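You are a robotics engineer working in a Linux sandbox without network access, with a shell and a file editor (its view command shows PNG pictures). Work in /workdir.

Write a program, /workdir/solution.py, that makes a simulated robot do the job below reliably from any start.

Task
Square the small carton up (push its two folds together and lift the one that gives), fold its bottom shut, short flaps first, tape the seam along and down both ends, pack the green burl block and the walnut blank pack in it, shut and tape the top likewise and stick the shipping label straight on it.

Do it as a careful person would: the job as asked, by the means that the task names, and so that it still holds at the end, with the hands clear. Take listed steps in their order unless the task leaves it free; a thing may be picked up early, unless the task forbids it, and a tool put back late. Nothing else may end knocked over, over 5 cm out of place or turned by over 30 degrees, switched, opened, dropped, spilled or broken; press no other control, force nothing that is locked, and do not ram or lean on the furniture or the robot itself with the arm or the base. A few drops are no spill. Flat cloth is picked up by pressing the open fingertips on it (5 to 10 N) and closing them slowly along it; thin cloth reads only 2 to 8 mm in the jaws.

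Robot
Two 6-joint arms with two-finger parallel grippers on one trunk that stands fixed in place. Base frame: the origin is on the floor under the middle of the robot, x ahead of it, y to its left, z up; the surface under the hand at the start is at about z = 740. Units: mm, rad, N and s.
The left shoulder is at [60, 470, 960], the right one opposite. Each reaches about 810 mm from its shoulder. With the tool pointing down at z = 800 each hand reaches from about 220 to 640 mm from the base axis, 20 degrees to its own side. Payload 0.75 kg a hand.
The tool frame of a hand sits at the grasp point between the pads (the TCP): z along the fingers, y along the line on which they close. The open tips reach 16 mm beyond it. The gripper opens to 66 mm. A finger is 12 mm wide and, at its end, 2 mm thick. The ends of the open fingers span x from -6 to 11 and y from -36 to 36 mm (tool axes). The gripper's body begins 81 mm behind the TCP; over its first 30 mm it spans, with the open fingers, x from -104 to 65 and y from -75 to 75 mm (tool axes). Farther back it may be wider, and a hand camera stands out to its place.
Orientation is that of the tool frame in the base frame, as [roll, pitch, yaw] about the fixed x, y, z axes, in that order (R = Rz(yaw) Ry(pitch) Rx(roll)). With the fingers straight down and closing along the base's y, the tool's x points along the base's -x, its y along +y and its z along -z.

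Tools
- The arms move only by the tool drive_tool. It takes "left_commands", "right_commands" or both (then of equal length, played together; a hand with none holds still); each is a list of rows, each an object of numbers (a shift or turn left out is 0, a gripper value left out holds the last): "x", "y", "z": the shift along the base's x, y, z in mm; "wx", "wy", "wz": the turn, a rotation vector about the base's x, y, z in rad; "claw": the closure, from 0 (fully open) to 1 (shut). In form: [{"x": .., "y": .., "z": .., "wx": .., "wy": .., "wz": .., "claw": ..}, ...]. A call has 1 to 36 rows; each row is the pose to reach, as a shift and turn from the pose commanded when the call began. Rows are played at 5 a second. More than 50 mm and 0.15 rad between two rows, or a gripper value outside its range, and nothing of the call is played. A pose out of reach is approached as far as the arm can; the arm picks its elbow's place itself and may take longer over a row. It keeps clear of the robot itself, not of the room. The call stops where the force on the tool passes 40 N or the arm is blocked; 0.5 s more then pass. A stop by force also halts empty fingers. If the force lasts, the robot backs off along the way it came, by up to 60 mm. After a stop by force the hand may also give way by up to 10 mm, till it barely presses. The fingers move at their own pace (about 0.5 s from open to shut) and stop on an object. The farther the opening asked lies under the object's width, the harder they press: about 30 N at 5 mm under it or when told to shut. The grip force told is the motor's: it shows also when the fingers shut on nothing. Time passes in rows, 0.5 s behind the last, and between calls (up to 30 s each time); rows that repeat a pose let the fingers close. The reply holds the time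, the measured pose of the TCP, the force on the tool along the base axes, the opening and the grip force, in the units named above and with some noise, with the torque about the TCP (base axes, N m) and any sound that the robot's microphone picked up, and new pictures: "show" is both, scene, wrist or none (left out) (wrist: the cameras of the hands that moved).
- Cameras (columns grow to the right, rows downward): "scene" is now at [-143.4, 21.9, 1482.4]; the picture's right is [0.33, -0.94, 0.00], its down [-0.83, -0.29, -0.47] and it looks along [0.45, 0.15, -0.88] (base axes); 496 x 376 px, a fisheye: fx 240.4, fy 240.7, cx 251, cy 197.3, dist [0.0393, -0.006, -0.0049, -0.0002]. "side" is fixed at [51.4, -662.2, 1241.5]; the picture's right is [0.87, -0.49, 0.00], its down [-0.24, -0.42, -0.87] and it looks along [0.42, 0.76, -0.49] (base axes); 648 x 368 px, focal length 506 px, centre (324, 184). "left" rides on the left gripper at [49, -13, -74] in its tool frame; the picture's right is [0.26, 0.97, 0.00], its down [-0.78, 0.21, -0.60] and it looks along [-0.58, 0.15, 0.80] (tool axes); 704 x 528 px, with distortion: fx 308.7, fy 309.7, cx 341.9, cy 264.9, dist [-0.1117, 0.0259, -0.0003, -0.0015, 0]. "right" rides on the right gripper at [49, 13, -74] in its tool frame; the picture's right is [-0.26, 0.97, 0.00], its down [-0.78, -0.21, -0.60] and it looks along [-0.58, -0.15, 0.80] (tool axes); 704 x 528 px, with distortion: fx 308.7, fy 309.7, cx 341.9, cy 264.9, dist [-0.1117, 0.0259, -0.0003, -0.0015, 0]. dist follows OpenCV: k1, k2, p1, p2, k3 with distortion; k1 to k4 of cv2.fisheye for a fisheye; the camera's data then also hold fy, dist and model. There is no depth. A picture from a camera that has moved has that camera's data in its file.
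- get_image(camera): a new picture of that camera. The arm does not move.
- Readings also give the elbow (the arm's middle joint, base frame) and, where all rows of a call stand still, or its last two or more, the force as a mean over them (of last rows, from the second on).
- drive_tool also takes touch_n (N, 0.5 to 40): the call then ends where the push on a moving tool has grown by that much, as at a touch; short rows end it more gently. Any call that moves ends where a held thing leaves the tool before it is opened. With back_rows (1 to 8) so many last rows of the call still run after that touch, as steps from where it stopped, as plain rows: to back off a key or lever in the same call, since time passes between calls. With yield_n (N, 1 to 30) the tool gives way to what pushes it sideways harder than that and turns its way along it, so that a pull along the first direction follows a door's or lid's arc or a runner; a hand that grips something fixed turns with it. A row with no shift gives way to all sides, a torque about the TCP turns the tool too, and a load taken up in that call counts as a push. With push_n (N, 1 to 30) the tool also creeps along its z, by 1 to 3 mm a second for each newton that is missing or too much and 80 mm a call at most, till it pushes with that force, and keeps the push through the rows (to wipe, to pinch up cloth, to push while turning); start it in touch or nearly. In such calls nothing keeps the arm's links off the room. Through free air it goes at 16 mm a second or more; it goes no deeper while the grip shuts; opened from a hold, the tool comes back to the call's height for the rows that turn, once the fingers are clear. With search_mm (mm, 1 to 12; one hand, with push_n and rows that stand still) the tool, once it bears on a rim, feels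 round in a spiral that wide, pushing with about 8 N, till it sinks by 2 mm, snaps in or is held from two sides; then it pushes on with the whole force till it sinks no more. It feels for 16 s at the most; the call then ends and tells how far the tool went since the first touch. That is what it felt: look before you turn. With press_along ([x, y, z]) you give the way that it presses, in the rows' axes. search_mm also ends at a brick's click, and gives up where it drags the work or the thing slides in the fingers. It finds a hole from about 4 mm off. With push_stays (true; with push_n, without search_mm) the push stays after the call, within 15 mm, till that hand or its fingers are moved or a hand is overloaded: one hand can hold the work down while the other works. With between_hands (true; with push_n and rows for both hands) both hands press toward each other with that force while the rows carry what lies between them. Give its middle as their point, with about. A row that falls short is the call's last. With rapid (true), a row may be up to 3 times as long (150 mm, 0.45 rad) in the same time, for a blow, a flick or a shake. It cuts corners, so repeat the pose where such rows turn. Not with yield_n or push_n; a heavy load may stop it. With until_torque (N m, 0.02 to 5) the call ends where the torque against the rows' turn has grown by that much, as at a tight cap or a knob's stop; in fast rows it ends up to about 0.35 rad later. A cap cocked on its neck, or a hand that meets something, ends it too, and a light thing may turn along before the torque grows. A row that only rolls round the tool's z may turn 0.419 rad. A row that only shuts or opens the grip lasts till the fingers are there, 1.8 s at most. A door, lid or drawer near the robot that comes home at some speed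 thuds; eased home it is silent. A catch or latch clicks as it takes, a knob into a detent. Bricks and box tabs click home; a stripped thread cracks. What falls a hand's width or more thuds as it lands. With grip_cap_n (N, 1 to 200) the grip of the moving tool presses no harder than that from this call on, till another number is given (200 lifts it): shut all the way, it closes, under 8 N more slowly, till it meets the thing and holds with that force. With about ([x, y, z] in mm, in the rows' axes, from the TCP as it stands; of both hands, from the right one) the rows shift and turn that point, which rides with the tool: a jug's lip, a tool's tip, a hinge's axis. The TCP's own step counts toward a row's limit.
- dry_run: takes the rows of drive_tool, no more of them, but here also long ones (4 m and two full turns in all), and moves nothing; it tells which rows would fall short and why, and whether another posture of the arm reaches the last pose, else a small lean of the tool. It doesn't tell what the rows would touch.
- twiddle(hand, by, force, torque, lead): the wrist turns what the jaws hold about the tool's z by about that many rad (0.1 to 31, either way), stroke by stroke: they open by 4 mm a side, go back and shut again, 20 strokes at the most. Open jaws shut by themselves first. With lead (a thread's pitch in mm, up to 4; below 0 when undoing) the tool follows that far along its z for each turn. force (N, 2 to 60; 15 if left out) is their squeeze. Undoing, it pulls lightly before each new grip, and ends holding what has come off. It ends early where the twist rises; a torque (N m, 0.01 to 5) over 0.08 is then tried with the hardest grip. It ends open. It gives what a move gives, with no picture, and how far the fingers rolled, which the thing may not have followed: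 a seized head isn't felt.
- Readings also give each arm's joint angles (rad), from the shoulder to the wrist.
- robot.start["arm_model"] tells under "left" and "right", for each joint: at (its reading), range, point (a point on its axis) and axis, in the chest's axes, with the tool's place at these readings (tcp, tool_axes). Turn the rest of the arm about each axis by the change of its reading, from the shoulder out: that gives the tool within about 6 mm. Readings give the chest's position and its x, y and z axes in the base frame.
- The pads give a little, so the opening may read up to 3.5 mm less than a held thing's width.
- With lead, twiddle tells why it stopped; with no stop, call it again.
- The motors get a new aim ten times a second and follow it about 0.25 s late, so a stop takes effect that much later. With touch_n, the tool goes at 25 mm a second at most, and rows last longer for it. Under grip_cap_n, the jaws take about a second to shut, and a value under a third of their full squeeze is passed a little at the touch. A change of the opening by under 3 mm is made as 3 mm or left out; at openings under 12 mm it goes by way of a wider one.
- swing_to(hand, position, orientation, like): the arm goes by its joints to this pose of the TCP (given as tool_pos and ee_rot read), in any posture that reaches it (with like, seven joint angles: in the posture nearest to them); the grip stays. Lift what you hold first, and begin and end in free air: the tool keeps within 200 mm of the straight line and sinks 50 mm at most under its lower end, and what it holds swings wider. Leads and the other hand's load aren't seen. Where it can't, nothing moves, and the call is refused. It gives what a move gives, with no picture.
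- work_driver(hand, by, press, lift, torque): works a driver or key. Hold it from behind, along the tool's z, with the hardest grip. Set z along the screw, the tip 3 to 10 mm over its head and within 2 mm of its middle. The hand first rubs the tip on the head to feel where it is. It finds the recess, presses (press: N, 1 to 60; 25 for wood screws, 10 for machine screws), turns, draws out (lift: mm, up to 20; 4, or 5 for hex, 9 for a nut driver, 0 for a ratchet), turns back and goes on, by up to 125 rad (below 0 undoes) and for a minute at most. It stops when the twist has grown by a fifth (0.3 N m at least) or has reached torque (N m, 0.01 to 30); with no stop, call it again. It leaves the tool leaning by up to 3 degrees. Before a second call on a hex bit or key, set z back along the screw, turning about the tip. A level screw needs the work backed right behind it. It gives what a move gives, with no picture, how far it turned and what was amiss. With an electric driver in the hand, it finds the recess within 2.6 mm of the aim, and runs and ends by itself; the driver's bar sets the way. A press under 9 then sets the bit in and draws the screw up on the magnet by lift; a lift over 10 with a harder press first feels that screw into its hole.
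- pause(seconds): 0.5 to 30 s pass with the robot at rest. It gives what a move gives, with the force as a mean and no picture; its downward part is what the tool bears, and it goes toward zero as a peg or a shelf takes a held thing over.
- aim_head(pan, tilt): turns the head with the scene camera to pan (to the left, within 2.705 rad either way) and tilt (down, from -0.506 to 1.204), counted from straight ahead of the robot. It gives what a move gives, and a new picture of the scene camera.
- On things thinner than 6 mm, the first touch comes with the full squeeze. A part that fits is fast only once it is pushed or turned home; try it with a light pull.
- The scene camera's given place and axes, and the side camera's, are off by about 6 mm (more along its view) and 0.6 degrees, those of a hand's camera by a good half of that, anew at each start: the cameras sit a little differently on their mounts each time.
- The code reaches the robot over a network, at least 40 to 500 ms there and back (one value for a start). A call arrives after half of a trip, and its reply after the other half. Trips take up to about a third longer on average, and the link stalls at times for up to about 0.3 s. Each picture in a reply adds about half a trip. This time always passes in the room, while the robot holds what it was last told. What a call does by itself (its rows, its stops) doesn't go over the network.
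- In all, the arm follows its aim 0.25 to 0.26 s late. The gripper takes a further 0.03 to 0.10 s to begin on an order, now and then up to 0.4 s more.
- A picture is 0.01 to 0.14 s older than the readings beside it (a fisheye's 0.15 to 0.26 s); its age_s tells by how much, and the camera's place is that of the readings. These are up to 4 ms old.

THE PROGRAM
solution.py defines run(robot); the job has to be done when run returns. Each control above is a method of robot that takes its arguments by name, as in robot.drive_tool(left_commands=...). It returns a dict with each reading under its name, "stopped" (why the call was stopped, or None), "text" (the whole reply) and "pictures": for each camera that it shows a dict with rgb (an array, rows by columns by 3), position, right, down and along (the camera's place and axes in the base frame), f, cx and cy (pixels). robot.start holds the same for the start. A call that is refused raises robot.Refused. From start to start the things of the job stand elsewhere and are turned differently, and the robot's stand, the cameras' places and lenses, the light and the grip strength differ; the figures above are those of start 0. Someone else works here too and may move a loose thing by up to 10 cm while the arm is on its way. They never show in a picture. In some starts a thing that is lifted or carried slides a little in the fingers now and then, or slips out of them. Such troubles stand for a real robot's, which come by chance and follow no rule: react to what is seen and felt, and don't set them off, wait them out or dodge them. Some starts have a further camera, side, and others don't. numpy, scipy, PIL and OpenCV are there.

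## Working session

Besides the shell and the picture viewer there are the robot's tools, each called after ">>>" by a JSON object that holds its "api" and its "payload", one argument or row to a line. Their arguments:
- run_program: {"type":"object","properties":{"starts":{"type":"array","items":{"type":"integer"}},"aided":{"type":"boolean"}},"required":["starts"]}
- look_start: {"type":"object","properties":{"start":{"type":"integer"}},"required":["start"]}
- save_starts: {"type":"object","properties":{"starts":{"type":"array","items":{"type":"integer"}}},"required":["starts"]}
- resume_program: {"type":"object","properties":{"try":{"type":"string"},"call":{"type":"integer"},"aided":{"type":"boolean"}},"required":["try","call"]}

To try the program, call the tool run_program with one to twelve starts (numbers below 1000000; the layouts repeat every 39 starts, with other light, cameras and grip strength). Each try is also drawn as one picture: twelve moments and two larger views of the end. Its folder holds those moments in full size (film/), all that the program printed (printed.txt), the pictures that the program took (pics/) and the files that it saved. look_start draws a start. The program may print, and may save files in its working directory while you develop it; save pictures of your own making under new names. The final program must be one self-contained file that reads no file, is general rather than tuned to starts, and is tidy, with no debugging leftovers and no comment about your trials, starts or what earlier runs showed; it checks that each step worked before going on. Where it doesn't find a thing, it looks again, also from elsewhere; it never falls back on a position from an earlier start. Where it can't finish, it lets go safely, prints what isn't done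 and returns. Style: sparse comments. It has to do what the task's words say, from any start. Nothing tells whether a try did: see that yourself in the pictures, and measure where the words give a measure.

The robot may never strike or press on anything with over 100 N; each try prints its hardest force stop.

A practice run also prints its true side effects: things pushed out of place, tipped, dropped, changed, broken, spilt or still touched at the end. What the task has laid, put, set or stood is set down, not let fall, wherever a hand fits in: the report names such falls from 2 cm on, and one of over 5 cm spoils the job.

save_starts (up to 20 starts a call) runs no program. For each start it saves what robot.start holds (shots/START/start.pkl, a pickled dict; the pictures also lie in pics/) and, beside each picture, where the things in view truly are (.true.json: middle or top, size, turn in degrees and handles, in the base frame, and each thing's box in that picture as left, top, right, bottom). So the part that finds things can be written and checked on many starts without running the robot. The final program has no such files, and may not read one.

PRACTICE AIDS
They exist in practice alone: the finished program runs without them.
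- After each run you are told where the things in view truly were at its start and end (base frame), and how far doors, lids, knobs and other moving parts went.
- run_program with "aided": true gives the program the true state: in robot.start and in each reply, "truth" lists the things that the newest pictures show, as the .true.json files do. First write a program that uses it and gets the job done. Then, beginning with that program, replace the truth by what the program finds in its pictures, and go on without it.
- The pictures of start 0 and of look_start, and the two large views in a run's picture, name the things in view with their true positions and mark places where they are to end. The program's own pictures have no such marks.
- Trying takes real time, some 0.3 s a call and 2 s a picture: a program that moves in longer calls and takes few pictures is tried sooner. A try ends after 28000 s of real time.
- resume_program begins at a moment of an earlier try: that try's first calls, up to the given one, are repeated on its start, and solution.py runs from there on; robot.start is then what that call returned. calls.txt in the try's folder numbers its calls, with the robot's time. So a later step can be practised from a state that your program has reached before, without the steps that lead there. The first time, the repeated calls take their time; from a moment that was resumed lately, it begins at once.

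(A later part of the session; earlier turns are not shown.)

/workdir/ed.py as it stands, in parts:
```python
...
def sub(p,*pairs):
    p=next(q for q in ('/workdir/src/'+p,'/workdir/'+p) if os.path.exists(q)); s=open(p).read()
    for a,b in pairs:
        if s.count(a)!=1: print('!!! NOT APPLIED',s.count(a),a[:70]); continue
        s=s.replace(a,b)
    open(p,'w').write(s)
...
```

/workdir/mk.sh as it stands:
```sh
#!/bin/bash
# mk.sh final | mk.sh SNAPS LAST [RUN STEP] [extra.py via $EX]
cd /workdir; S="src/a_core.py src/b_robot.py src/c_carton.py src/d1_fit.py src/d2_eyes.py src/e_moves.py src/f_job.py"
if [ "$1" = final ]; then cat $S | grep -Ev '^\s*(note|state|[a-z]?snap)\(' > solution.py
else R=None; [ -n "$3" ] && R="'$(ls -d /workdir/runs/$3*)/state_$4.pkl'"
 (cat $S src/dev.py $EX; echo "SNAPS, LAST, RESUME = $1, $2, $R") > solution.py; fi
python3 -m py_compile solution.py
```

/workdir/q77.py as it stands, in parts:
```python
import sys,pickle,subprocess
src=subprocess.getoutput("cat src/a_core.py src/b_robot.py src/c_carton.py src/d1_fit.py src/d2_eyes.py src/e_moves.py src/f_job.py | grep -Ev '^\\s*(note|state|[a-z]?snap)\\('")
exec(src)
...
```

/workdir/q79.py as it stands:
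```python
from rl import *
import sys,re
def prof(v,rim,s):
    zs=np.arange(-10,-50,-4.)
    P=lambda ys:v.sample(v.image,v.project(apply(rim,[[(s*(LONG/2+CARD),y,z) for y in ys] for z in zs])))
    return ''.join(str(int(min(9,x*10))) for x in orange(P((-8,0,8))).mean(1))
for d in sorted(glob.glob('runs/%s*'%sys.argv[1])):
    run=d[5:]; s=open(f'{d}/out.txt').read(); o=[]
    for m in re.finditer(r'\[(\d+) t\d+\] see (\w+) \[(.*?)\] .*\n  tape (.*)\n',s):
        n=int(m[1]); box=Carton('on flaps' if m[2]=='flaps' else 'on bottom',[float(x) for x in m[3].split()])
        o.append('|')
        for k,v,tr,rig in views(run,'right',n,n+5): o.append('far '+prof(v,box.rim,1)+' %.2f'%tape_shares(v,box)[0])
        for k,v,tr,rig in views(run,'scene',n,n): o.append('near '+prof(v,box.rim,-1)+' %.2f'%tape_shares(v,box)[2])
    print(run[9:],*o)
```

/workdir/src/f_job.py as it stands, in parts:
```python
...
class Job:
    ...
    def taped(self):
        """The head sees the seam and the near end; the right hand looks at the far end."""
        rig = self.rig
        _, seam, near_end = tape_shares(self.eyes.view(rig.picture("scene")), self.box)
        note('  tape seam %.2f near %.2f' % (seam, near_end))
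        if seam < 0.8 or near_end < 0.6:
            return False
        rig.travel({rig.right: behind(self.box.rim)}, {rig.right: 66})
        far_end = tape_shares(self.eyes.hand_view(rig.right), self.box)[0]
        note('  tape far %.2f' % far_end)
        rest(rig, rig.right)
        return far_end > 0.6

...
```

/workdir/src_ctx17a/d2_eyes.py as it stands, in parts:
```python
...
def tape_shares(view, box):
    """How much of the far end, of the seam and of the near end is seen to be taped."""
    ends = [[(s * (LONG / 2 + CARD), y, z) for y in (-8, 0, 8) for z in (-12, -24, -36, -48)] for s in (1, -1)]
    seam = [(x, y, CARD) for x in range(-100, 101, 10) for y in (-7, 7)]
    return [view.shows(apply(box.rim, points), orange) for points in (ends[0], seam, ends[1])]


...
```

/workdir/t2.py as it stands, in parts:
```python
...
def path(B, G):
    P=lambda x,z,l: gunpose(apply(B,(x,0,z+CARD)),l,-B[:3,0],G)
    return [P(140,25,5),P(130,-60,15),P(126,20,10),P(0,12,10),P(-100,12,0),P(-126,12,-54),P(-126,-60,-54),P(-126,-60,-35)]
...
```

```bash
cd /workdir && cat > /tmp/e4.py <<'E'
import sys; sys.path.insert(0,'/workdir')
from ed import *
sub('d2_eyes.py',('for z in (-12, -24, -36, -48)]','for z in range(-46, -17, 4)]'))
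sub('f_job.py',('if seam < 0.8 or near_end < 0.6:','if min(seam, near_end) < 0.8:'),('far_end > 0.6','far_end > 0.8'))
E
python3 /tmp/e4.py; python3 q79.py 095 | sed -E 's/ [0-9]{10}//g'; sed -n '/== 2/,/== 3/p' runs/095_start1015/out.txt | cut -c1-150 | head -40
```

```text
1014 | far 1.00 near 1.00 | far 1.00 near 1.00
1015 | far 1.00 near 1.00 | far 1.00 near 1.00
1016 | far 1.00 near 1.00 | far 1.00 near 1.00
1017 | far 1.00 near 1.00 | far 1.00 near 1.00
1021 | far 1.00 near 1.00 | far 1.00 near 1.00
1024 | far 1.00 near 1.00 | far 1.00 near 1.00
1027 | far 1.00 near 1.00 | far 1.00 near 1.00
1036 | far 1.00 near 1.00 | far 1.00 near 1.00
1038 | far 1.00 near 1.00 | far 1.00 near 1.00
1044 | far 1.00 near 1.00 | far 1.00 near 1.00
1051 | far 1.00 near 1.00 | far 1.00 near 1.00
1052 | near 0.00 | near 0.00 | far 1.00 near 1.00 | far 1.00 near 1.00
== 2 square the carton up: call 64 t=123
[65 t123] see lying [398 -134 0 2 0 0 0 0 0] 1.00 true ?
     slack -6.0+1.1 F [-4 8 18] -6.0+1.6 F [-2 -4 14]
     slack -4.9+0.1 F [-4 9 19] -4.4+0.2 F [-4 -6 18]
[73 t145] see lying [366 -223 0 1 0 1 -1 -2 0] 0.82 true ?
[74 t145] see lying [366 -222 0 2 0 0 0 0 0] 1.00 true ?
  [85] STOPPED stopped in row 31 (right hand): the arm was blocked (hand on something
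  FAILED: stopped in row 31 (right hand): the arm was blocked (hand on something outside); the commanded pose is now the measured one
[93 t183] see lying [362 -208 -1 1 0 1 -1 -2 0] 0.83 true ?
[94 t183] see lying [360 -206 -1 2 0 0 0 0 0] 1.00 true ?
[95 t183] green [365 145 762] y-17 true -; walnu [365 145 740] y-17 true -;
     slack -6.0+1.2 F [-3 8 18] -6.0+1.4 F [-4 -4 13]
[102 t205] see lying [362 -228 -1 1 0 1 -1 -2 0] 0.84 true ?
[103 t205] see lying [361 -226 -1 2 0 0 0 0 0] 1.00 true ?
[114 t228] arc | L e[-5 4 0] F[2 15 14] g14 | R e[9 -29 6] F[-1 -33 9] g14 ?
[120 t239] see lying [358 -210 -1 1 0 1 -1 -2 0] 0.84 true ?
[121 t239] see lying [356 -209 -1 2 0 0 0 0 0] 1.00 true ?
     slack -6.0+1.1 F [-3 8 18] -6.0+1.3 F [-1 -1 8]
[128 t258] see lying [360 -228 -1 1 0 1 -1 -2 0] 0.84 true ?
[129 t258] see lying [359 -226 -1 2 0 0 0 0 0] 1.00 true ?
[140 t282] arc | L e[-4 3 0] F[2 10 7] g14 | R e[5 8 5] F[-1 -9 7] g14 ?
[146 t293] see lying [356 -210 -1 16 0 0 -1 -3 0] 0.79 true ?
[151 t309] raised | L e[-6 1 0] F[0 1 6] g40 | R e[-3 7 0] F[-2 -4 0] g41 ?
[154 t313] pinned | L e[-7 1 0] F[-1 8 6] g40 | R e[-2 2 0] F[-5 -8 25] g40 ?
[155 t316] alone | L e[3 3 12] F[2 -2 -1] g40 | R e[-2 6 -1] F[-1 1 18] g39 ?
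[163 t329] over 140 | L e[2 3 12] F[1 -1 -2] g40 | R e[6 4 9] F[-5 -6 22] g42 ?
[167 t339] see lying [354 -200 -3 85 0 0 -1 -2 0] 0.86 true ?
== 3 stand it on end: call 167 t=339
```

```bash
cd /workdir && ./mk.sh 1 11 && python3 mock.py 1 0 2 23 13 | cut -c1-200 && rm -rf src_ctx17b && cp -r src src_ctx17b
```

```text
0 spots [ 352. -115.  -23.] [365. -85. -33.]
0  drew pack/persist/take/draw_out 23;
2 spots [ 352. -115.  -23.] [365. -85. -33.]
2  drew pack/persist/take/draw_out 23; margin right shut_top/shut/fold_short_flaps/approach/travel 3;
23 spots [ 352. -115.  -23.] [365. -85. -33.]
23  shove[ 375. -150.] turn_over 0; feeder left pack/persist/take/draw_out/draw_block/grasp 1; feeder left pack/persist/take/draw_out/draw_block 1; drew pack/persist/take/draw_out 39;
13 spots [ 352. -115.  -23.] [365. -85. -33.]
13 P margin right shut_top/shut/fold_short_flaps/approach/travel 2;
```

>>> {"api": "run_program", "payload": {
  "starts": [1053,1037,1018,1019,1020,1022,1023,1025,1026,1028,1029,1030],
  "aided": false
}}

```text
start 1053: the program ran to its end; ended at 1180 s after 573 calls; force stops 0; side effects: none; picture: runs/096_start1053/film.png
truly, at the start (base frame, mm): small carton middle [427.0, -8.0, 742.0], turned -70.0 degrees; green burl block middle [359.0, 233.0, 757.0], turned 102.0 degrees; small carton inside top [385.0, -23.0, 818.0], turned -70.0 degrees; walnut blank pack middle [454.0, 294.0, 751.0], turned -75.0 degrees; shipping label middle [547.0, 231.0, 815.0], turned -90.0 degrees; small carton left bottom flap middle [335.0, -4.0, 748.0], turned to 0.0 degrees (shut 90.0, open 0.0); small carton front bottom flap middle [343.0, -38.0, 742.0], turned to 0.0 degrees (shut 90.0, open 0.0); small carton left wall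 middle [415.0, 25.0, 748.0], turned to 2.0 degrees (shut 90.0, open 0.0); small carton back bottom flap middle [394.0, -179.0, 751.0], turned to 0.0 degrees (shut 90.0, open 0.0); maple pen blank middle [397.0, 415.0, 785.0], turned -90.0 degrees; small carton right bottom flap middle [410.0, -211.0, 744.0], turned to -0.0 degrees (shut 90.0, open 0.0); small carton back wall middle [478.0, -149.0, 751.0], turned to 178.0 degrees (shut 90.0, open 0.0); small carton left top flap middle [495.0, 54.0, 748.0], turned to 0.0 degrees (shut 90.0, open 0.0); small carton front top flap middle [511.0, 22.0, 742.0], turned to 0.0 degrees (shut 90.0, open 0.0); maple pen blank middle [397.0, 460.0, 785.0], turned -90.0 degrees; blue sealing ring middle [331.0, 431.0, 767.0], turned -90.0 degrees
truly, at the end (base frame, mm): small carton middle [322.0, -159.0, 792.0], turned 147.0 degrees; green burl block middle [362.0, -95.0, 760.0], turned -124.0 degrees; small carton inside top [364.0, -95.0, 748.0], turned 147.0 degrees; walnut blank pack middle [361.0, -93.0, 788.0], turned -123.0 degrees; shipping label middle [341.0, -119.0, 845.0], turned -122.0 degrees; maple pen blank middle [397.0, 505.0, 785.0], turned -90.0 degrees; maple pen blank middle [397.0, 460.0, 785.0], turned -90.0 degrees; maple pen blank middle [397.0, 415.0, 785.0], turned -90.0 degrees; inlet valve middle [392.0, 592.0, 774.0], turned -90.0 degrees; fittings board middle [365.0, 540.0, 755.0], turned -90.0 degrees; black dial gauge middle [397.0, 650.0, 787.0], turned -90.0 degrees
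truly, parts that move: small carton left bottom flap turns from 90 (shut) to 0 (open) degrees: 0 at the start, 0 to 144.4 on the way, 89.7 at the end; small carton front bottom flap turns from 90 (shut) to 0 (open) degrees: 0 at the start, -1.8 to 90.7 on the way, 90 at the end; small carton left wall turns from 90 (shut) to 0 (open) degrees: 2 at the start, 2 to 135 on the way, 89.1 at the end; small carton back bottom flap turns from 90 (shut) to 0 (open) degrees: 0 at the start, 0 to 90.7 on the way, 90 at the end; small carton right bottom flap turns from 90 (shut) to 0 (open) degrees: -0 at the start, -0 to 145.5 on the way, 89.7 at the end; small carton back wall turns from 90 (shut) to 0 (open) degrees: 178 at the start, 45 to 178 on the way, 90.9 at the end; small carton left top flap turns from 90 (shut) to 0 (open) degrees: 0 at the start, 0 to 145.9 on the way, 94.7 at the end; small carton front top flap turns from 90 (shut) to 0 (open) degrees: 0 at the start, -75.4 to 90.8 on the way, 90.6 at the end

start 1037: the program ran to its end; ended at 802 s after 397 calls; force stops 0; side effects: none; picture: runs/096_start1037/film.png
truly, at the start (base frame, mm): small carton middle [369.0, -76.0, 742.0], turned -73.0 degrees; green burl block middle [478.0, 152.0, 757.0], turned 83.0 degrees; small carton inside top [326.0, -89.0, 818.0], turned -73.0 degrees; walnut blank pack middle [354.0, 194.0, 751.0], turned 53.0 degrees; shipping label middle [575.0, 149.0, 815.0], turned -106.0 degrees; maple pen blank middle [397.0, 315.0, 785.0], turned -90.0 degrees; blue sealing ring middle [331.0, 331.0, 767.0], turned -90.0 degrees; small carton left bottom flap middle [277.0, -67.0, 748.0], turned to 0.0 degrees (shut 90.0, open 0.0); small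 carton front bottom flap middle [284.0, -102.0, 742.0], turned to 0.0 degrees (shut 90.0, open 0.0); maple pen blank middle [397.0, 360.0, 785.0], turned -90.0 degrees; small carton left wall middle [358.0, -42.0, 748.0], turned to 2.0 degrees (shut 90.0, open 0.0); small carton back bottom flap middle [328.0, -245.0, 751.0], turned to 0.0 degrees (shut 90.0, open 0.0); blue sealing ring middle [331.0, 387.0, 767.0], turned -90.0 degrees; small carton left top flap middle [439.0, -17.0, 748.0], turned to 0.0 degrees (shut 90.0, open 0.0); small carton back wall middle [413.0, -219.0, 751.0], turned to 178.0 degrees (shut 90.0, open 0.0); maple pen blank middle [397.0, 405.0, 785.0], turned -90.0 degrees
truly, at the end (base frame, mm): small carton middle [325.0, -154.0, 792.0], turned 148.0 degrees; green burl block middle [363.0, -87.0, 760.0], turned 59.0 degrees; small carton inside top [365.0, -89.0, 748.0], turned 148.0 degrees; walnut blank pack middle [364.0, -89.0, 788.0], turned 58.0 degrees; shipping label middle [346.0, -112.0, 845.0], turned -122.0 degrees; wide steel washer middle [331.0, 499.0, 767.0], turned -90.0 degrees; black dial gauge middle [397.0, 550.0, 787.0], turned -90.0 degrees; wide steel washer middle [331.0, 443.0, 767.0], turned -90.0 degrees; wide steel washer middle [331.0, 555.0, 767.0], turned -90.0 degrees; inlet valve middle [392.0, 492.0, 774.0], turned -90.0 degrees; maple pen blank middle [397.0, 405.0, 785.0], turned -90.0 degrees; push-in hose tail middle [397.0, 448.0, 769.0], turned -90.0 degrees; maple pen blank middle [397.0, 360.0, 785.0], turned -90.0 degrees; fittings board middle [365.0, 440.0, 755.0], turned -90.0 degrees; maple pen blank middle [397.0, 315.0, 785.0], turned -90.0 degrees
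truly, parts that move: small carton left bottom flap turns from 90 (shut) to 0 (open) degrees: 0 at the start, 0 to 143.5 on the way, 89.7 at the end; small carton front bottom flap turns from 90 (shut) to 0 (open) degrees: 0 at the start, -1.6 to 90.3 on the way, 90 at the end; small carton left wall turns from 90 (shut) to 0 (open) degrees: 2 at the start, 2 to 135 on the way, 88.2 at the end; small carton back bottom flap turns from 90 (shut) to 0 (open) degrees: 0 at the start, -1.3 to 90.3 on the way, 90 at the end; small carton left top flap turns from 90 (shut) to 0 (open) degrees: 0 at the start, 0 to 146.4 on the way, 90.7 at the end; small carton back wall turns from 90 (shut) to 0 (open) degrees: 178 at the start, 45 to 178 on the way, 91.8 at the end; small carton front top flap turns from 90 (shut) to 0 (open) degrees: 0 at the start, -74.8 to 90.5 on the way, 90.3 at the end; small carton back top flap turns from 90 (shut) to 0 (open) degrees: 0 at the start, -39 to 90.4 on the way, 90.3 at the end

start 1018: the program ran to its end; ended at 910 s after 402 calls; force stops 0; side effects: none; picture: runs/096_start1018/film.png
truly, at the start (base frame, mm): small carton middle [470.0, -192.0, 742.0], turned -94.0 degrees; green burl block middle [338.0, 53.0, 757.0], turned -88.0 degrees; small carton inside top [425.0, -189.0, 818.0], turned -94.0 degrees; walnut blank pack middle [360.0, 191.0, 751.0], turned 165.0 degrees; shipping label middle [555.0, 140.0, 815.0], turned -90.0 degrees; small carton left bottom flap middle [387.0, -151.0, 748.0], turned to 0.0 degrees (shut 90.0, open 0.0); small carton front bottom flap middle [381.0, -186.0, 742.0], turned to 0.0 degrees (shut 90.0, open 0.0); maple pen blank middle [397.0, 315.0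, 785.0], turned -90.0 degrees; blue sealing ring middle [331.0, 331.0, 767.0], turned -90.0 degrees; small carton left wall middle [472.0, -157.0, 748.0], turned to 2.0 degrees (shut 90.0, open 0.0); maple pen blank middle [397.0, 360.0, 785.0], turned -90.0 degrees; small carton back bottom flap middle [371.0, -335.0, 751.0], turned to 0.0 degrees (shut 90.0, open 0.0); label feeder middle [581.0, 140.0, 777.0], turned -90.0 degrees; blue sealing ring middle [331.0, 387.0, 767.0], turned -90.0 degrees; maple pen blank middle [397.0, 405.0, 785.0], turned -90.0 degrees; small carton back wall middle [460.0, -341.0, 751.0], turned to 178.0 degrees (shut 90.0, open 0.0)
truly, at the end (base frame, mm): small carton middle [325.0, -151.0, 792.0], turned 148.0 degrees; green burl block middle [360.0, -86.0, 760.0], turned 59.0 degrees; walnut blank pack middle [367.0, -81.0, 788.0], turned 57.0 degrees; shipping label middle [345.0, -108.0, 845.0], turned -123.0 degrees; black dial gauge middle [397.0, 550.0, 787.0], turned -90.0 degrees; inlet valve middle [392.0, 492.0, 774.0], turned -90.0 degrees; maple pen blank middle [397.0, 405.0, 785.0], turned -90.0 degrees; maple pen blank middle [397.0, 360.0, 785.0], turned -90.0 degrees; fittings board middle [365.0, 440.0, 755.0], turned -90.0 degrees; maple pen blank middle [397.0, 315.0, 785.0], turned -90.0 degrees; red tape gun middle [471.0, -544.0, 769.0], turned 5.0 degrees
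truly, parts that move: small carton left bottom flap turns from 90 (shut) to 0 (open) degrees: 0 at the start, 0 to 143.6 on the way, 89.7 at the end; small carton front bottom flap turns from 90 (shut) to 0 (open) degrees: 0 at the start, -0.9 to 90.5 on the way, 90 at the end; small carton left wall turns from 90 (shut) to 0 (open) degrees: 2 at the start, 2 to 135 on the way, 89.2 at the end; small carton back bottom flap turns from 90 (shut) to 0 (open) degrees: 0 at the start, -0.5 to 90.5 on the way, 90 at the end; small carton back wall turns from 90 (shut) to 0 (open) degrees: 178 at the start, 45 to 178 on the way, 90.8 at the end; small carton left top flap turns from 90 (shut) to 0 (open) degrees: 0 at the start, 0 to 146.1 on the way, 93.5 at the end; small carton front top flap turns from 90 (shut) to 0 (open) degrees: 0 at the start, -75.9 to 90.8 on the way, 90.5 at the end; small carton back top flap turns from 90 (shut) to 0 (open) degrees: 0 at the start, -38.5 to 90.6 on the way, 90.4 at the end

start 1019: the program ran to its end; ended at 2528 s after 1195 calls; force stops 0; side effects: none; picture: runs/096_start1019/film.png
truly, at the start (base frame, mm): small carton middle [495.0, -35.0, 742.0], turned -90.0 degrees; green burl block middle [532.0, 128.0, 757.0], turned -17.0 degrees; small carton inside top [450.0, -35.0, 818.0], turned -90.0 degrees; walnut blank pack middle [500.0, 262.0, 751.0], turned 75.0 degrees; shipping label middle [605.0, 240.0, 815.0], turned -90.0 degrees; maple pen blank middle [447.0, 415.0, 785.0], turned -90.0 degrees; small carton left bottom flap middle [410.0, 0.0, 748.0], turned to 0.0 degrees (shut 90.0, open 0.0); blue sealing ring middle [381.0, 431.0, 767.0], turned -90.0 degrees; small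 carton front bottom flap middle [406.0, -35.0, 742.0], turned to 0.0 degrees (shut 90.0, open 0.0); small carton left wall middle [495.0, 0.0, 748.0], turned to 2.0 degrees (shut 90.0, open 0.0); label feeder middle [631.0, 240.0, 777.0], turned -90.0 degrees; maple pen blank middle [447.0, 460.0, 785.0], turned -90.0 degrees; small carton back bottom flap middle [406.0, -185.0, 751.0], turned to 0.0 degrees (shut 90.0, open 0.0); blue sealing ring middle [381.0, 487.0, 767.0], turned -90.0 degrees; small carton left top flap middle [580.0, 0.0, 748.0], turned to 0.0 degrees (shut 90.0, open 0.0); maple pen blank middle [447.0, 505.0, 785.0], turned -90.0 degrees
truly, at the end (base frame, mm): small carton middle [387.0, -130.0, 792.0], turned 139.0 degrees; green burl block middle [431.0, -69.0, 760.0], turned -130.0 degrees; small carton inside top [437.0, -72.0, 748.0], turned 139.0 degrees; walnut blank pack middle [428.0, -74.0, 788.0], turned -131.0 degrees; shipping label middle [413.0, -90.0, 845.0], turned -131.0 degrees; blue sealing ring middle [381.0, 487.0, 767.0], turned -90.0 degrees; blue sealing ring middle [381.0, 431.0, 767.0], turned -90.0 degrees; wide steel washer middle [381.0, 543.0, 767.0], turned -90.0 degrees; maple pen blank middle [447.0, 505.0, 785.0], turned -90.0 degrees; maple pen blank middle [447.0, 460.0, 785.0], turned -90.0 degrees; wide steel washer middle [381.0, 599.0, 767.0], turned -90.0 degrees; maple pen blank middle [447.0, 415.0, 785.0], turned -90.0 degrees; fittings board middle [415.0, 540.0, 755.0], turned -90.0 degrees; push-in hose tail middle [447.0, 548.0, 769.0], turned -90.0 degrees; inlet valve middle [442.0, 592.0, 774.0], turned -90.0 degrees; black dial gauge middle [447.0, 650.0, 787.0], turned -90.0 degrees
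truly, parts that move: small carton left bottom flap turns from 90 (shut) to 0 (open) degrees: 0 at the start, 0 to 143.5 on the way, 89.7 at the end; small carton front bottom flap turns from 90 (shut) to 0 (open) degrees: 0 at the start, -4.7 to 90.4 on the way, 90 at the end; small carton left wall turns from 90 (shut) to 0 (open) degrees: 2 at the start, 2 to 135 on the way, 88 at the end; small carton back bottom flap turns from 90 (shut) to 0 (open) degrees: 0 at the start, -1.4 to 90.4 on the way, 90 at the end; small carton left top flap turns from 90 (shut) to 0 (open) degrees: 0 at the start, 0 to 146.6 on the way, 90.2 at the end; small carton front top flap turns from 90 (shut) to 0 (open) degrees: 0 at the start, -75.7 to 90.5 on the way, 90.3 at the end; small carton back wall turns from 90 (shut) to 0 (open) degrees: 178 at the start, 45 to 178 on the way, 92 at the end; small carton back top flap turns from 90 (shut) to 0 (open) degrees: 0 at the start, -38 to 90.4 on the way, 90.3 at the end

start 1020: the program ran to its end; ended at 952 s after 407 calls; force stops 0; side effects: none; picture: runs/096_start1020/film.png
truly, at the start (base frame, mm): small carton middle [481.0, -97.0, 742.0], turned -97.0 degrees; green burl block middle [353.0, 78.0, 757.0], turned -158.0 degrees; small carton inside top [437.0, -92.0, 818.0], turned -97.0 degrees; walnut blank pack middle [385.0, 184.0, 751.0], turned 22.0 degrees; shipping label middle [589.0, 170.0, 815.0], turned -93.0 degrees; small carton back bottom flap middle [375.0, -235.0, 751.0], turned to 0.0 degrees (shut 90.0, open 0.0); small carton front bottom flap middle [393.0, -86.0, 742.0], turned to 0.0 degrees (shut 90.0, open 0.0); small carton left bottom flap middle [401.0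, -52.0, 748.0], turned to 0.0 degrees (shut 90.0, open 0.0); small carton back wall middle [464.0, -246.0, 751.0], turned to 178.0 degrees (shut 90.0, open 0.0); maple pen blank middle [397.0, 315.0, 785.0], turned -90.0 degrees; small carton left wall middle [485.0, -62.0, 748.0], turned to 2.0 degrees (shut 90.0, open 0.0); blue sealing ring middle [331.0, 331.0, 767.0], turned -90.0 degrees; maple pen blank middle [397.0, 360.0, 785.0], turned -90.0 degrees; small carton back top flap middle [552.0, -256.0, 751.0], turned to 0.0 degrees (shut 90.0, open 0.0); small carton front top flap middle [569.0, -107.0, 742.0], turned to 0.0 degrees (shut 90.0, open 0.0); small carton left top flap middle [569.0, -72.0, 748.0], turned to 0.0 degrees (shut 90.0, open 0.0)
truly, at the end (base frame, mm): small carton middle [322.0, -158.0, 792.0], turned 146.0 degrees; green burl block middle [361.0, -93.0, 760.0], turned -124.0 degrees; small carton inside top [365.0, -94.0, 748.0], turned 146.0 degrees; walnut blank pack middle [364.0, -88.0, 788.0], turned -125.0 degrees; shipping label middle [340.0, -115.0, 845.0], turned -123.0 degrees; black dial gauge middle [397.0, 550.0, 787.0], turned -90.0 degrees; inlet valve middle [392.0, 492.0, 774.0], turned -90.0 degrees; maple pen blank middle [397.0, 405.0, 785.0], turned -90.0 degrees; maple pen blank middle [397.0, 360.0, 785.0], turned -90.0 degrees; fittings board middle [365.0, 440.0, 755.0], turned -90.0 degrees; blue sealing ring middle [331.0, 331.0, 767.0], turned -90.0 degrees; maple pen blank middle [397.0, 315.0, 785.0], turned -90.0 degrees; red tape gun middle [445.0, -506.0, 769.0], turned 14.0 degrees
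truly, parts that move: small carton back bottom flap turns from 90 (shut) to 0 (open) degrees: 0 at the start, -2.3 to 90.5 on the way, 90 at the end; small carton front bottom flap turns from 90 (shut) to 0 (open) degrees: 0 at the start, -3 to 90.5 on the way, 90 at the end; small carton left bottom flap turns from 90 (shut) to 0 (open) degrees: 0 at the start, 0 to 143.4 on the way, 89.7 at the end; small carton back wall turns from 90 (shut) to 0 (open) degrees: 178 at the start, 45 to 178 on the way, 90.7 at the end; small carton left wall turns from 90 (shut) to 0 (open) degrees: 2 at the start, 2 to 135 on the way, 89.3 at the end; small carton back top flap turns from 90 (shut) to 0 (open) degrees: 0 at the start, -49.8 to 90.7 on the way, 90.5 at the end; small carton front top flap turns from 90 (shut) to 0 (open) degrees: 0 at the start, -75 to 90.9 on the way, 90.6 at the end; small carton left top flap turns from 90 (shut) to 0 (open) degrees: 0 at the start, 0 to 145.8 on the way, 94.5 at the end

start 1022: the program ran to its end; ended at 1080 s after 502 calls; force stops 0; side effects: none; picture: runs/096_start1022/film.png
truly, at the start (base frame, mm): small carton middle [445.0, -85.0, 742.0], turned -90.0 degrees; green burl block middle [348.0, 107.0, 757.0], turned 173.0 degrees; small carton inside top [400.0, -85.0, 818.0], turned -90.0 degrees; walnut blank pack middle [347.0, 234.0, 751.0], turned -1.0 degrees; shipping label middle [555.0, 190.0, 815.0], turned -90.0 degrees; small carton left bottom flap middle [360.0, -50.0, 748.0], turned to 0.0 degrees (shut 90.0, open 0.0); small carton front bottom flap middle [356.0, -85.0, 742.0], turned to 0.0 degrees (shut 90.0, open 0.0); small carton left wall middle [445.0, -50.0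, 748.0], turned to 2.0 degrees (shut 90.0, open 0.0); small carton back bottom flap middle [356.0, -235.0, 751.0], turned to 0.0 degrees (shut 90.0, open 0.0); maple pen blank middle [397.0, 365.0, 785.0], turned -90.0 degrees; small carton back wall middle [445.0, -235.0, 751.0], turned to 178.0 degrees (shut 90.0, open 0.0); blue sealing ring middle [331.0, 381.0, 767.0], turned -90.0 degrees; small carton left top flap middle [530.0, -50.0, 748.0], turned to 0.0 degrees (shut 90.0, open 0.0); maple pen blank middle [397.0, 410.0, 785.0], turned -90.0 degrees; small carton front top flap middle [534.0, -85.0, 742.0], turned to 0.0 degrees (shut 90.0, open 0.0); label feeder middle [581.0, 190.0, 777.0], turned -90.0 degrees
truly, at the end (base frame, mm): small carton middle [380.0, -137.0, 792.0], turned 170.0 degrees; green burl block middle [387.0, -61.0, 761.0], turned -98.0 degrees; walnut blank pack middle [389.0, -66.0, 788.0], turned 80.0 degrees; shipping label middle [555.0, 190.0, 815.0], turned -90.0 degrees; wide steel washer middle [331.0, 493.0, 767.0], turned -90.0 degrees; blue sealing ring middle [331.0, 437.0, 767.0], turned -90.0 degrees; wide steel washer middle [331.0, 549.0, 767.0], turned -90.0 degrees; maple pen blank middle [397.0, 455.0, 785.0], turned -90.0 degrees; black dial gauge middle [397.0, 600.0, 787.0], turned -90.0 degrees; maple pen blank middle [397.0, 410.0, 785.0], turned -90.0 degrees; blue sealing ring middle [331.0, 381.0, 767.0], turned -90.0 degrees; inlet valve middle [392.0, 542.0, 774.0], turned -90.0 degrees; fittings board middle [365.0, 490.0, 755.0], turned -90.0 degrees; maple pen blank middle [397.0, 365.0, 785.0], turned -90.0 degrees; red tape gun middle [443.0, -570.0, 769.0], turned -126.0 degrees
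truly, parts that move: small carton left bottom flap turns from 90 (shut) to 0 (open) degrees: 0 at the start, 0 to 144.2 on the way, 89.7 at the end; small carton front bottom flap turns from 90 (shut) to 0 (open) degrees: 0 at the start, -0.9 to 90.4 on the way, 90 at the end; small carton left wall turns from 90 (shut) to 0 (open) degrees: 2 at the start, 2 to 135 on the way, 89 at the end; small carton back bottom flap turns from 90 (shut) to 0 (open) degrees: 0 at the start, 0 to 90.4 on the way, 90 at the end; small carton back wall turns from 90 (shut) to 0 (open) degrees: 178 at the start, 45 to 178 on the way, 91 at the end; small carton left top flap turns from 90 (shut) to 0 (open) degrees: 0 at the start, 0 to 146.1 on the way, 88.6 at the end; small carton front top flap turns from 90 (shut) to 0 (open) degrees: 0 at the start, -75.6 to 90.7 on the way, 53.5 at the end; small carton back top flap turns from 90 (shut) to 0 (open) degrees: 0 at the start, -43 to 90.6 on the way, 53.4 at the end

start 1023: the program ran to its end; ended at 1130 s after 530 calls; force stops 0; side effects: none; picture: runs/096_start1023/film.png
truly, at the start (base frame, mm): small carton middle [465.0, -133.0, 742.0], turned -106.0 degrees; green burl block middle [395.0, 119.0, 757.0], turned -73.0 degrees; small carton inside top [422.0, -121.0, 818.0], turned -106.0 degrees; walnut blank pack middle [518.0, 152.0, 751.0], turned -67.0 degrees; shipping label middle [635.0, 156.0, 815.0], turned -78.0 degrees; maple pen blank middle [447.0, 365.0, 785.0], turned -90.0 degrees; blue sealing ring middle [381.0, 381.0, 767.0], turned -90.0 degrees; maple pen blank middle [447.0, 410.0, 785.0], turned -90.0 degrees; blue sealing ring middle [381.0, 437.0, 767.0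], turned -90.0 degrees; maple pen blank middle [447.0, 455.0, 785.0], turned -90.0 degrees; label feeder middle [661.0, 161.0, 777.0], turned -78.0 degrees; small carton front bottom flap middle [380.0, -110.0, 742.0], turned to 0.0 degrees (shut 90.0, open 0.0); small carton left bottom flap middle [393.0, -77.0, 748.0], turned to 0.0 degrees (shut 90.0, open 0.0); small carton back bottom flap middle [339.0, -254.0, 751.0], turned to 0.0 degrees (shut 90.0, open 0.0); wide steel washer middle [381.0, 493.0, 767.0], turned -90.0 degrees; push-in hose tail middle [447.0, 498.0, 769.0], turned -90.0 degrees
truly, at the end (base frame, mm): small carton middle [370.0, -155.0, 792.0], turned 147.0 degrees; green burl block middle [412.0, -88.0, 760.0], turned -122.0 degrees; small carton inside top [412.0, -90.0, 748.0], turned 147.0 degrees; walnut blank pack middle [408.0, -95.0, 788.0], turned -123.0 degrees; shipping label middle [393.0, -120.0, 845.0], turned -123.0 degrees; wide steel washer middle [381.0, 549.0, 767.0], turned -90.0 degrees; maple pen blank middle [447.0, 455.0, 785.0], turned -90.0 degrees; wide steel washer middle [381.0, 605.0, 767.0], turned -90.0 degrees; black dial gauge middle [447.0, 600.0, 787.0], turned -90.0 degrees; maple pen blank middle [447.0, 410.0, 785.0], turned -90.0 degrees; inlet valve middle [442.0, 542.0, 774.0], turned -90.0 degrees; fittings board middle [415.0, 490.0, 755.0], turned -90.0 degrees; maple pen blank middle [447.0, 365.0, 785.0], turned -90.0 degrees
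truly, parts that move: small carton front bottom flap turns from 90 (shut) to 0 (open) degrees: 0 at the start, -4.7 to 90.4 on the way, 90 at the end; small carton left bottom flap turns from 90 (shut) to 0 (open) degrees: 0 at the start, 0 to 142.4 on the way, 89.7 at the end; small carton back bottom flap turns from 90 (shut) to 0 (open) degrees: 0 at the start, -1.4 to 90.4 on the way, 90 at the end; small carton left wall turns from 90 (shut) to 0 (open) degrees: 2 at the start, 2 to 135 on the way, 91.2 at the end; small carton left top flap turns from 90 (shut) to 0 (open) degrees: 0 at the start, 0 to 145.3 on the way, 90.1 at the end; small carton front top flap turns from 90 (shut) to 0 (open) degrees: 0 at the start, -76.3 to 90.4 on the way, 90.3 at the end; small carton back wall turns from 90 (shut) to 0 (open) degrees: 178 at the start, 45 to 178 on the way, 88.8 at the end; small carton back top flap turns from 90 (shut) to 0 (open) degrees: 0 at the start, -40.8 to 90.4 on the way, 90.3 at the end

start 1025: the program ran to its end; ended at 946 s after 443 calls; force stops 0; side effects: none; picture: runs/096_start1025/film.png
truly, at the start (base frame, mm): small carton middle [423.0, -108.0, 742.0], turned -76.0 degrees; green burl block middle [345.0, 211.0, 757.0], turned -105.0 degrees; small carton inside top [379.0, -119.0, 818.0], turned -76.0 degrees; walnut blank pack middle [475.0, 257.0, 751.0], turned -102.0 degrees; shipping label middle [608.0, 72.0, 815.0], turned -100.0 degrees; maple pen blank middle [397.0, 315.0, 785.0], turned -90.0 degrees; blue sealing ring middle [331.0, 331.0, 767.0], turned -90.0 degrees; maple pen blank middle [397.0, 360.0, 785.0], turned -90.0 degrees; small carton left bottom flap middle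 [332.0, -94.0, 748.0], turned to 0.0 degrees (shut 90.0, open 0.0); small carton front bottom flap middle [336.0, -129.0, 742.0], turned to 0.0 degrees (shut 90.0, open 0.0); blue sealing ring middle [331.0, 387.0, 767.0], turned -90.0 degrees; small carton left wall middle [414.0, -74.0, 748.0], turned to 2.0 degrees (shut 90.0, open 0.0); maple pen blank middle [397.0, 405.0, 785.0], turned -90.0 degrees; small carton back bottom flap middle [372.0, -275.0, 751.0], turned to 0.0 degrees (shut 90.0, open 0.0); small carton left top flap middle [497.0, -54.0, 748.0], turned to 0.0 degrees (shut 90.0, open 0.0); wide steel washer middle [331.0, 443.0, 767.0], turned -90.0 degrees
truly, at the end (base frame, mm): small carton middle [319.0, -149.0, 792.0], turned 147.0 degrees; green burl block middle [359.0, -82.0, 760.0], turned -122.0 degrees; small carton inside top [361.0, -85.0, 748.0], turned 147.0 degrees; walnut blank pack middle [360.0, -83.0, 788.0], turned -123.0 degrees; shipping label middle [342.0, -109.0, 845.0], turned -124.0 degrees; black dial gauge middle [397.0, 550.0, 787.0], turned -90.0 degrees; inlet valve middle [392.0, 492.0, 774.0], turned -90.0 degrees; maple pen blank middle [397.0, 405.0, 785.0], turned -90.0 degrees; maple pen blank middle [397.0, 360.0, 785.0], turned -90.0 degrees; fittings board middle [365.0, 440.0, 755.0], turned -90.0 degrees; maple pen blank middle [397.0, 315.0, 785.0], turned -90.0 degrees
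truly, parts that move: small carton left bottom flap turns from 90 (shut) to 0 (open) degrees: 0 at the start, 0 to 143.3 on the way, 89.7 at the end; small carton front bottom flap turns from 90 (shut) to 0 (open) degrees: 0 at the start, -2 to 90.5 on the way, 90 at the end; small carton left wall turns from 90 (shut) to 0 (open) degrees: 2 at the start, 2 to 135 on the way, 90.6 at the end; small carton back bottom flap turns from 90 (shut) to 0 (open) degrees: 0 at the start, -1.5 to 90.5 on the way, 90 at the end; small carton left top flap turns from 90 (shut) to 0 (open) degrees: 0 at the start, 0 to 145.4 on the way, 92.6 at the end; small carton front top flap turns from 90 (shut) to 0 (open) degrees: 0 at the start, -75.1 to 90.7 on the way, 90.5 at the end; small carton back wall turns from 90 (shut) to 0 (open) degrees: 178 at the start, 45 to 178 on the way, 89.4 at the end; small carton back top flap turns from 90 (shut) to 0 (open) degrees: 0 at the start, -44.7 to 90.6 on the way, 90.5 at the end

start 1026: the program ran to its end; ended at 913 s after 398 calls; force stops 0; side effects: none; picture: runs/096_start1026/film.png
truly, at the start (base frame, mm): small carton middle [465.0, -68.0, 742.0], turned -110.0 degrees; green burl block middle [364.0, 123.0, 757.0], turned -167.0 degrees; small carton inside top [423.0, -52.0, 818.0], turned -110.0 degrees; walnut blank pack middle [335.0, 215.0, 751.0], turned 4.0 degrees; shipping label middle [505.0, 190.0, 815.0], turned -90.0 degrees; small carton back bottom flap middle [329.0, -177.0, 751.0], turned to 0.0 degrees (shut 90.0, open 0.0); small carton front bottom flap middle [382.0, -37.0, 742.0], turned to 0.0 degrees (shut 90.0, open 0.0); small carton right bottom flap middle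 [321.0, -212.0, 744.0], turned to -0.0 degrees (shut 90.0, open 0.0); small carton left bottom flap middle [397.0, -5.0, 748.0], turned to 0.0 degrees (shut 90.0, open 0.0); maple pen blank middle [347.0, 365.0, 785.0], turned -90.0 degrees; small carton back wall middle [413.0, -208.0, 751.0], turned to 178.0 degrees (shut 90.0, open 0.0); label feeder middle [531.0, 190.0, 777.0], turned -90.0 degrees; small carton left wall middle [477.0, -35.0, 748.0], turned to 2.0 degrees (shut 90.0, open 0.0); maple pen blank middle [347.0, 410.0, 785.0], turned -90.0 degrees; blue sealing ring middle [281.0, 381.0, 767.0], turned -90.0 degrees; small carton back top flap middle [496.0, -239.0, 751.0], turned to 0.0 degrees (shut 90.0, open 0.0)
truly, at the end (base frame, mm): small carton middle [324.0, -154.0, 792.0], turned 147.0 degrees; green burl block middle [363.0, -86.0, 760.0], turned 59.0 degrees; small carton inside top [366.0, -89.0, 748.0], turned 147.0 degrees; walnut blank pack middle [362.0, -87.0, 788.0], turned 59.0 degrees; shipping label middle [344.0, -114.0, 845.0], turned -122.0 degrees; maple pen blank middle [347.0, 455.0, 785.0], turned -90.0 degrees; black dial gauge middle [347.0, 600.0, 787.0], turned -90.0 degrees; maple pen blank middle [347.0, 410.0, 785.0], turned -90.0 degrees; inlet valve middle [342.0, 542.0, 774.0], turned -90.0 degrees; maple pen blank middle [347.0, 365.0, 785.0], turned -90.0 degrees; fittings board middle [315.0, 490.0, 755.0], turned -90.0 degrees; red tape gun middle [431.0, -493.0, 769.0], turned 5.0 degrees; chamber lid middle [512.0, 530.0, 760.0], turned -90.0 degrees
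truly, parts that move: small carton back bottom flap turns from 90 (shut) to 0 (open) degrees: 0 at the start, -0.2 to 90.6 on the way, 90 at the end; small carton front bottom flap turns from 90 (shut) to 0 (open) degrees: 0 at the start, -0.3 to 90.7 on the way, 90 at the end; small carton right bottom flap turns from 90 (shut) to 0 (open) degrees: -0 at the start, -0 to 145.2 on the way, 89.7 at the end; small carton left bottom flap turns from 90 (shut) to 0 (open) degrees: 0 at the start, 0 to 143.6 on the way, 89.7 at the end; small carton back wall turns from 90 (shut) to 0 (open) degrees: 178 at the start, 45 to 178 on the way, 90.9 at the end; small carton left wall turns from 90 (shut) to 0 (open) degrees: 2 at the start, 2 to 135 on the way, 89.1 at the end; small carton back top flap turns from 90 (shut) to 0 (open) degrees: 0 at the start, -39.8 to 90.5 on the way, 90.4 at the end; small carton left top flap turns from 90 (shut) to 0 (open) degrees: 0 at the start, 0 to 146.2 on the way, 91.7 at the end

start 1028: the program ran to its end; ended at 808 s after 385 calls; force stops 0; side effects: none; picture: runs/096_start1028/film.png
truly, at the start (base frame, mm): small carton middle [455.0, -50.0, 742.0], turned -66.0 degrees; green burl block middle [326.0, 163.0, 757.0], turned -74.0 degrees; small carton inside top [414.0, -68.0, 818.0], turned -66.0 degrees; walnut blank pack middle [487.0, 288.0, 751.0], turned -105.0 degrees; shipping label middle [575.0, 227.0, 815.0], turned -88.0 degrees; maple pen blank middle [397.0, 415.0, 785.0], turned -90.0 degrees; label feeder middle [601.0, 228.0, 777.0], turned -88.0 degrees; blue sealing ring middle [331.0, 431.0, 767.0], turned -90.0 degrees; small carton left bottom flap middle [363.0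, -53.0, 748.0], turned to 0.0 degrees (shut 90.0, open 0.0); small carton left wall middle [441.0, -18.0, 748.0], turned to 2.0 degrees (shut 90.0, open 0.0); small carton left top flap middle [518.0, 17.0, 748.0], turned to 0.0 degrees (shut 90.0, open 0.0); maple pen blank middle [397.0, 460.0, 785.0], turned -90.0 degrees; small carton front bottom flap middle [374.0, -86.0, 742.0], turned to 0.0 degrees (shut 90.0, open 0.0); small carton front top flap middle [536.0, -14.0, 742.0], turned to 0.0 degrees (shut 90.0, open 0.0); blue sealing ring middle [331.0, 487.0, 767.0], turned -90.0 degrees; maple pen blank middle [397.0, 505.0, 785.0], turned -90.0 degrees
truly, at the end (base frame, mm): small carton middle [325.0, -155.0, 792.0], turned 148.0 degrees; green burl block middle [359.0, -88.0, 760.0], turned 59.0 degrees; small carton inside top [366.0, -90.0, 748.0], turned 148.0 degrees; walnut blank pack middle [361.0, -90.0, 788.0], turned -122.0 degrees; shipping label middle [343.0, -111.0, 845.0], turned -121.0 degrees; maple pen blank middle [397.0, 505.0, 785.0], turned -90.0 degrees; maple pen blank middle [397.0, 460.0, 785.0], turned -90.0 degrees; maple pen blank middle [397.0, 415.0, 785.0], turned -90.0 degrees; inlet valve middle [392.0, 592.0, 774.0], turned -90.0 degrees; fittings board middle [365.0, 540.0, 755.0], turned -90.0 degrees; black dial gauge middle [397.0, 650.0, 787.0], turned -90.0 degrees; red tape gun middle [483.0, -410.0, 769.0], turned 0.0 degrees
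truly, parts that move: small carton left bottom flap turns from 90 (shut) to 0 (open) degrees: 0 at the start, 0 to 144.4 on the way, 89.7 at the end; small carton left wall turns from 90 (shut) to 0 (open) degrees: 2 at the start, 2 to 135 on the way, 88.1 at the end; small carton left top flap turns from 90 (shut) to 0 (open) degrees: 0 at the start, 0 to 146.9 on the way, 90.4 at the end; small carton front bottom flap turns from 90 (shut) to 0 (open) degrees: 0 at the start, -1.4 to 90.5 on the way, 90 at the end; small carton front top flap turns from 90 (shut) to 0 (open) degrees: 0 at the start, -76.6 to 90.5 on the way, 90.3 at the end; small carton back top flap turns from 90 (shut) to 0 (open) degrees: 0 at the start, -46 to 90.4 on the way, 90.3 at the end; small carton back wall turns from 90 (shut) to 0 (open) degrees: 178 at the start, 45 to 178 on the way, 91.9 at the end; small carton back bottom flap turns from 90 (shut) to 0 (open) degrees: 0 at the start, -1.4 to 90.4 on the way, 90 at the end

start 1029: the program ran to its end; ended at 884 s after 403 calls; force stops 0; side effects: none; picture: runs/096_start1029/film.png
truly, at the start (base frame, mm): small carton middle [433.0, -90.0, 742.0], turned -91.0 degrees; green burl block middle [418.0, 87.0, 757.0], turned 180.0 degrees; small carton inside top [388.0, -89.0, 818.0], turned -91.0 degrees; walnut blank pack middle [356.0, 288.0, 751.0], turned -13.0 degrees; shipping label middle [511.0, 251.0, 815.0], turned -114.0 degrees; small carton front bottom flap middle [344.0, -88.0, 742.0], turned to 0.0 degrees (shut 90.0, open 0.0); small carton left bottom flap middle [349.0, -53.0, 748.0], turned to 0.0 degrees (shut 90.0, open 0.0); small carton left wall middle [434.0,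 -55.0, 748.0], turned to 2.0 degrees (shut 90.0, open 0.0); small carton back bottom flap middle [341.0, -237.0, 751.0], turned to 0.0 degrees (shut 90.0, open 0.0); maple pen blank middle [397.0, 415.0, 785.0], turned -90.0 degrees; label feeder middle [535.0, 240.0, 777.0], turned -114.0 degrees; small carton back wall middle [429.0, -239.0, 751.0], turned to 178.0 degrees (shut 90.0, open 0.0); blue sealing ring middle [331.0, 431.0, 767.0], turned -90.0 degrees; maple pen blank middle [397.0, 460.0, 785.0], turned -90.0 degrees; small carton left top flap middle [518.0, -56.0, 748.0], turned to 0.0 degrees (shut 90.0, open 0.0); small carton front top flap middle [522.0, -92.0, 742.0], turned to 0.0 degrees (shut 90.0, open 0.0)
truly, at the end (base frame, mm): small carton middle [323.0, -161.0, 792.0], turned 149.0 degrees; green burl block middle [358.0, -97.0, 760.0], turned -121.0 degrees; walnut blank pack middle [356.0, -100.0, 788.0], turned 59.0 degrees; shipping label middle [341.0, -116.0, 845.0], turned -121.0 degrees; maple pen blank middle [397.0, 505.0, 785.0], turned -90.0 degrees; maple pen blank middle [397.0, 460.0, 785.0], turned -90.0 degrees; maple pen blank middle [397.0, 415.0, 785.0], turned -90.0 degrees; wide steel washer middle [331.0, 599.0, 767.0], turned -90.0 degrees; push-in hose tail middle [397.0, 548.0, 769.0], turned -90.0 degrees; inlet valve middle [392.0, 592.0, 774.0], turned -90.0 degrees; fittings board middle [365.0, 540.0, 755.0], turned -90.0 degrees; black dial gauge middle [397.0, 650.0, 787.0], turned -90.0 degrees; wide steel washer middle [331.0, 655.0, 767.0], turned -90.0 degrees; red tape gun middle [472.0, -485.0, 769.0], turned 17.0 degrees
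truly, parts that move: small carton front bottom flap turns from 90 (shut) to 0 (open) degrees: 0 at the start, -0.6 to 90.4 on the way, 90 at the end; small carton left bottom flap turns from 90 (shut) to 0 (open) degrees: 0 at the start, 0 to 143.7 on the way, 89.7 at the end; small carton left wall turns from 90 (shut) to 0 (open) degrees: 2 at the start, 2 to 135 on the way, 87.6 at the end; small carton back bottom flap turns from 90 (shut) to 0 (open) degrees: 0 at the start, -1.3 to 90.3 on the way, 90 at the end; small carton back wall turns from 90 (shut) to 0 (open) degrees: 178 at the start, 45 to 178 on the way, 92.4 at the end; small carton left top flap turns from 90 (shut) to 0 (open) degrees: 0 at the start, 0 to 146.7 on the way, 90 at the end; small carton front top flap turns from 90 (shut) to 0 (open) degrees: 0 at the start, -73.4 to 90.4 on the way, 90.3 at the end; small carton back top flap turns from 90 (shut) to 0 (open) degrees: 0 at the start, -39.9 to 90.3 on the way, 90 at the end

start 1030: the program ran to its end; ended at 838 s after 381 calls; force stops 0; side effects: none; picture: runs/096_start1030/film.png
truly, at the start (base frame, mm): small carton middle [518.0, -27.0, 742.0], turned -91.0 degrees; green burl block middle [443.0, 134.0, 757.0], turned -12.0 degrees; small carton inside top [474.0, -27.0, 818.0], turned -91.0 degrees; walnut blank pack middle [434.0, 267.0, 751.0], turned -114.0 degrees; shipping label middle [586.0, 269.0, 815.0], turned -80.0 degrees; small carton front bottom flap middle [429.0, -26.0, 742.0], turned to 0.0 degrees (shut 90.0, open 0.0); small carton left bottom flap middle [434.0, 9.0, 748.0], turned to 0.0 degrees (shut 90.0, open 0.0); small carton back bottom flap middle [427.0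, -176.0, 751.0], turned to 0.0 degrees (shut 90.0, open 0.0); small carton right bottom flap middle [430.0, -211.0, 744.0], turned to -0.0 degrees (shut 90.0, open 0.0); maple pen blank middle [397.0, 415.0, 785.0], turned -90.0 degrees; small carton left wall middle [519.0, 8.0, 748.0], turned to 2.0 degrees (shut 90.0, open 0.0); small carton back wall middle [516.0, -177.0, 751.0], turned to 178.0 degrees (shut 90.0, open 0.0); blue sealing ring middle [331.0, 431.0, 767.0], turned -90.0 degrees; small carton right wall middle [515.0, -213.0, 744.0], turned to 2.0 degrees (shut 90.0, open 0.0); maple pen blank middle [397.0, 460.0, 785.0], turned -90.0 degrees; label feeder middle [612.0, 273.0, 777.0], turned -80.0 degrees
truly, at the end (base frame, mm): small carton middle [328.0, -150.0, 792.0], turned 147.0 degrees; green burl block middle [368.0, -82.0, 760.0], turned -123.0 degrees; small carton inside top [370.0, -86.0, 748.0], turned 147.0 degrees; walnut blank pack middle [368.0, -85.0, 788.0], turned -122.0 degrees; shipping label middle [354.0, -110.0, 845.0], turned -122.0 degrees; maple pen blank middle [397.0, 505.0, 785.0], turned -90.0 degrees; maple pen blank middle [397.0, 460.0, 785.0], turned -90.0 degrees; maple pen blank middle [397.0, 415.0, 785.0], turned -90.0 degrees; inlet valve middle [392.0, 592.0, 774.0], turned -90.0 degrees; fittings board middle [365.0, 540.0, 755.0], turned -90.0 degrees; black dial gauge middle [397.0, 650.0, 787.0], turned -90.0 degrees
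truly, parts that move: small carton front bottom flap turns from 90 (shut) to 0 (open) degrees: 0 at the start, -1.5 to 90.8 on the way, 90 at the end; small carton left bottom flap turns from 90 (shut) to 0 (open) degrees: 0 at the start, 0 to 143.5 on the way, 89.7 at the end; small carton back bottom flap turns from 90 (shut) to 0 (open) degrees: 0 at the start, -1.1 to 90.7 on the way, 90 at the end; small carton right bottom flap turns from 90 (shut) to 0 (open) degrees: -0 at the start, -0 to 145.4 on the way, 89.7 at the end; small carton left wall turns from 90 (shut) to 0 (open) degrees: 2 at the start, 2 to 135 on the way, 90.1 at the end; small carton back wall turns from 90 (shut) to 0 (open) degrees: 178 at the start, 45 to 178 on the way, 89.9 at the end; small carton right wall turns from 90 (shut) to 0 (open) degrees: 2 at the start, 2 to 135 on the way, 90.1 at the end; small carton left top flap turns from 90 (shut) to 0 (open) degrees: 0 at the start, 0 to 145.9 on the way, 95.2 at the end
```

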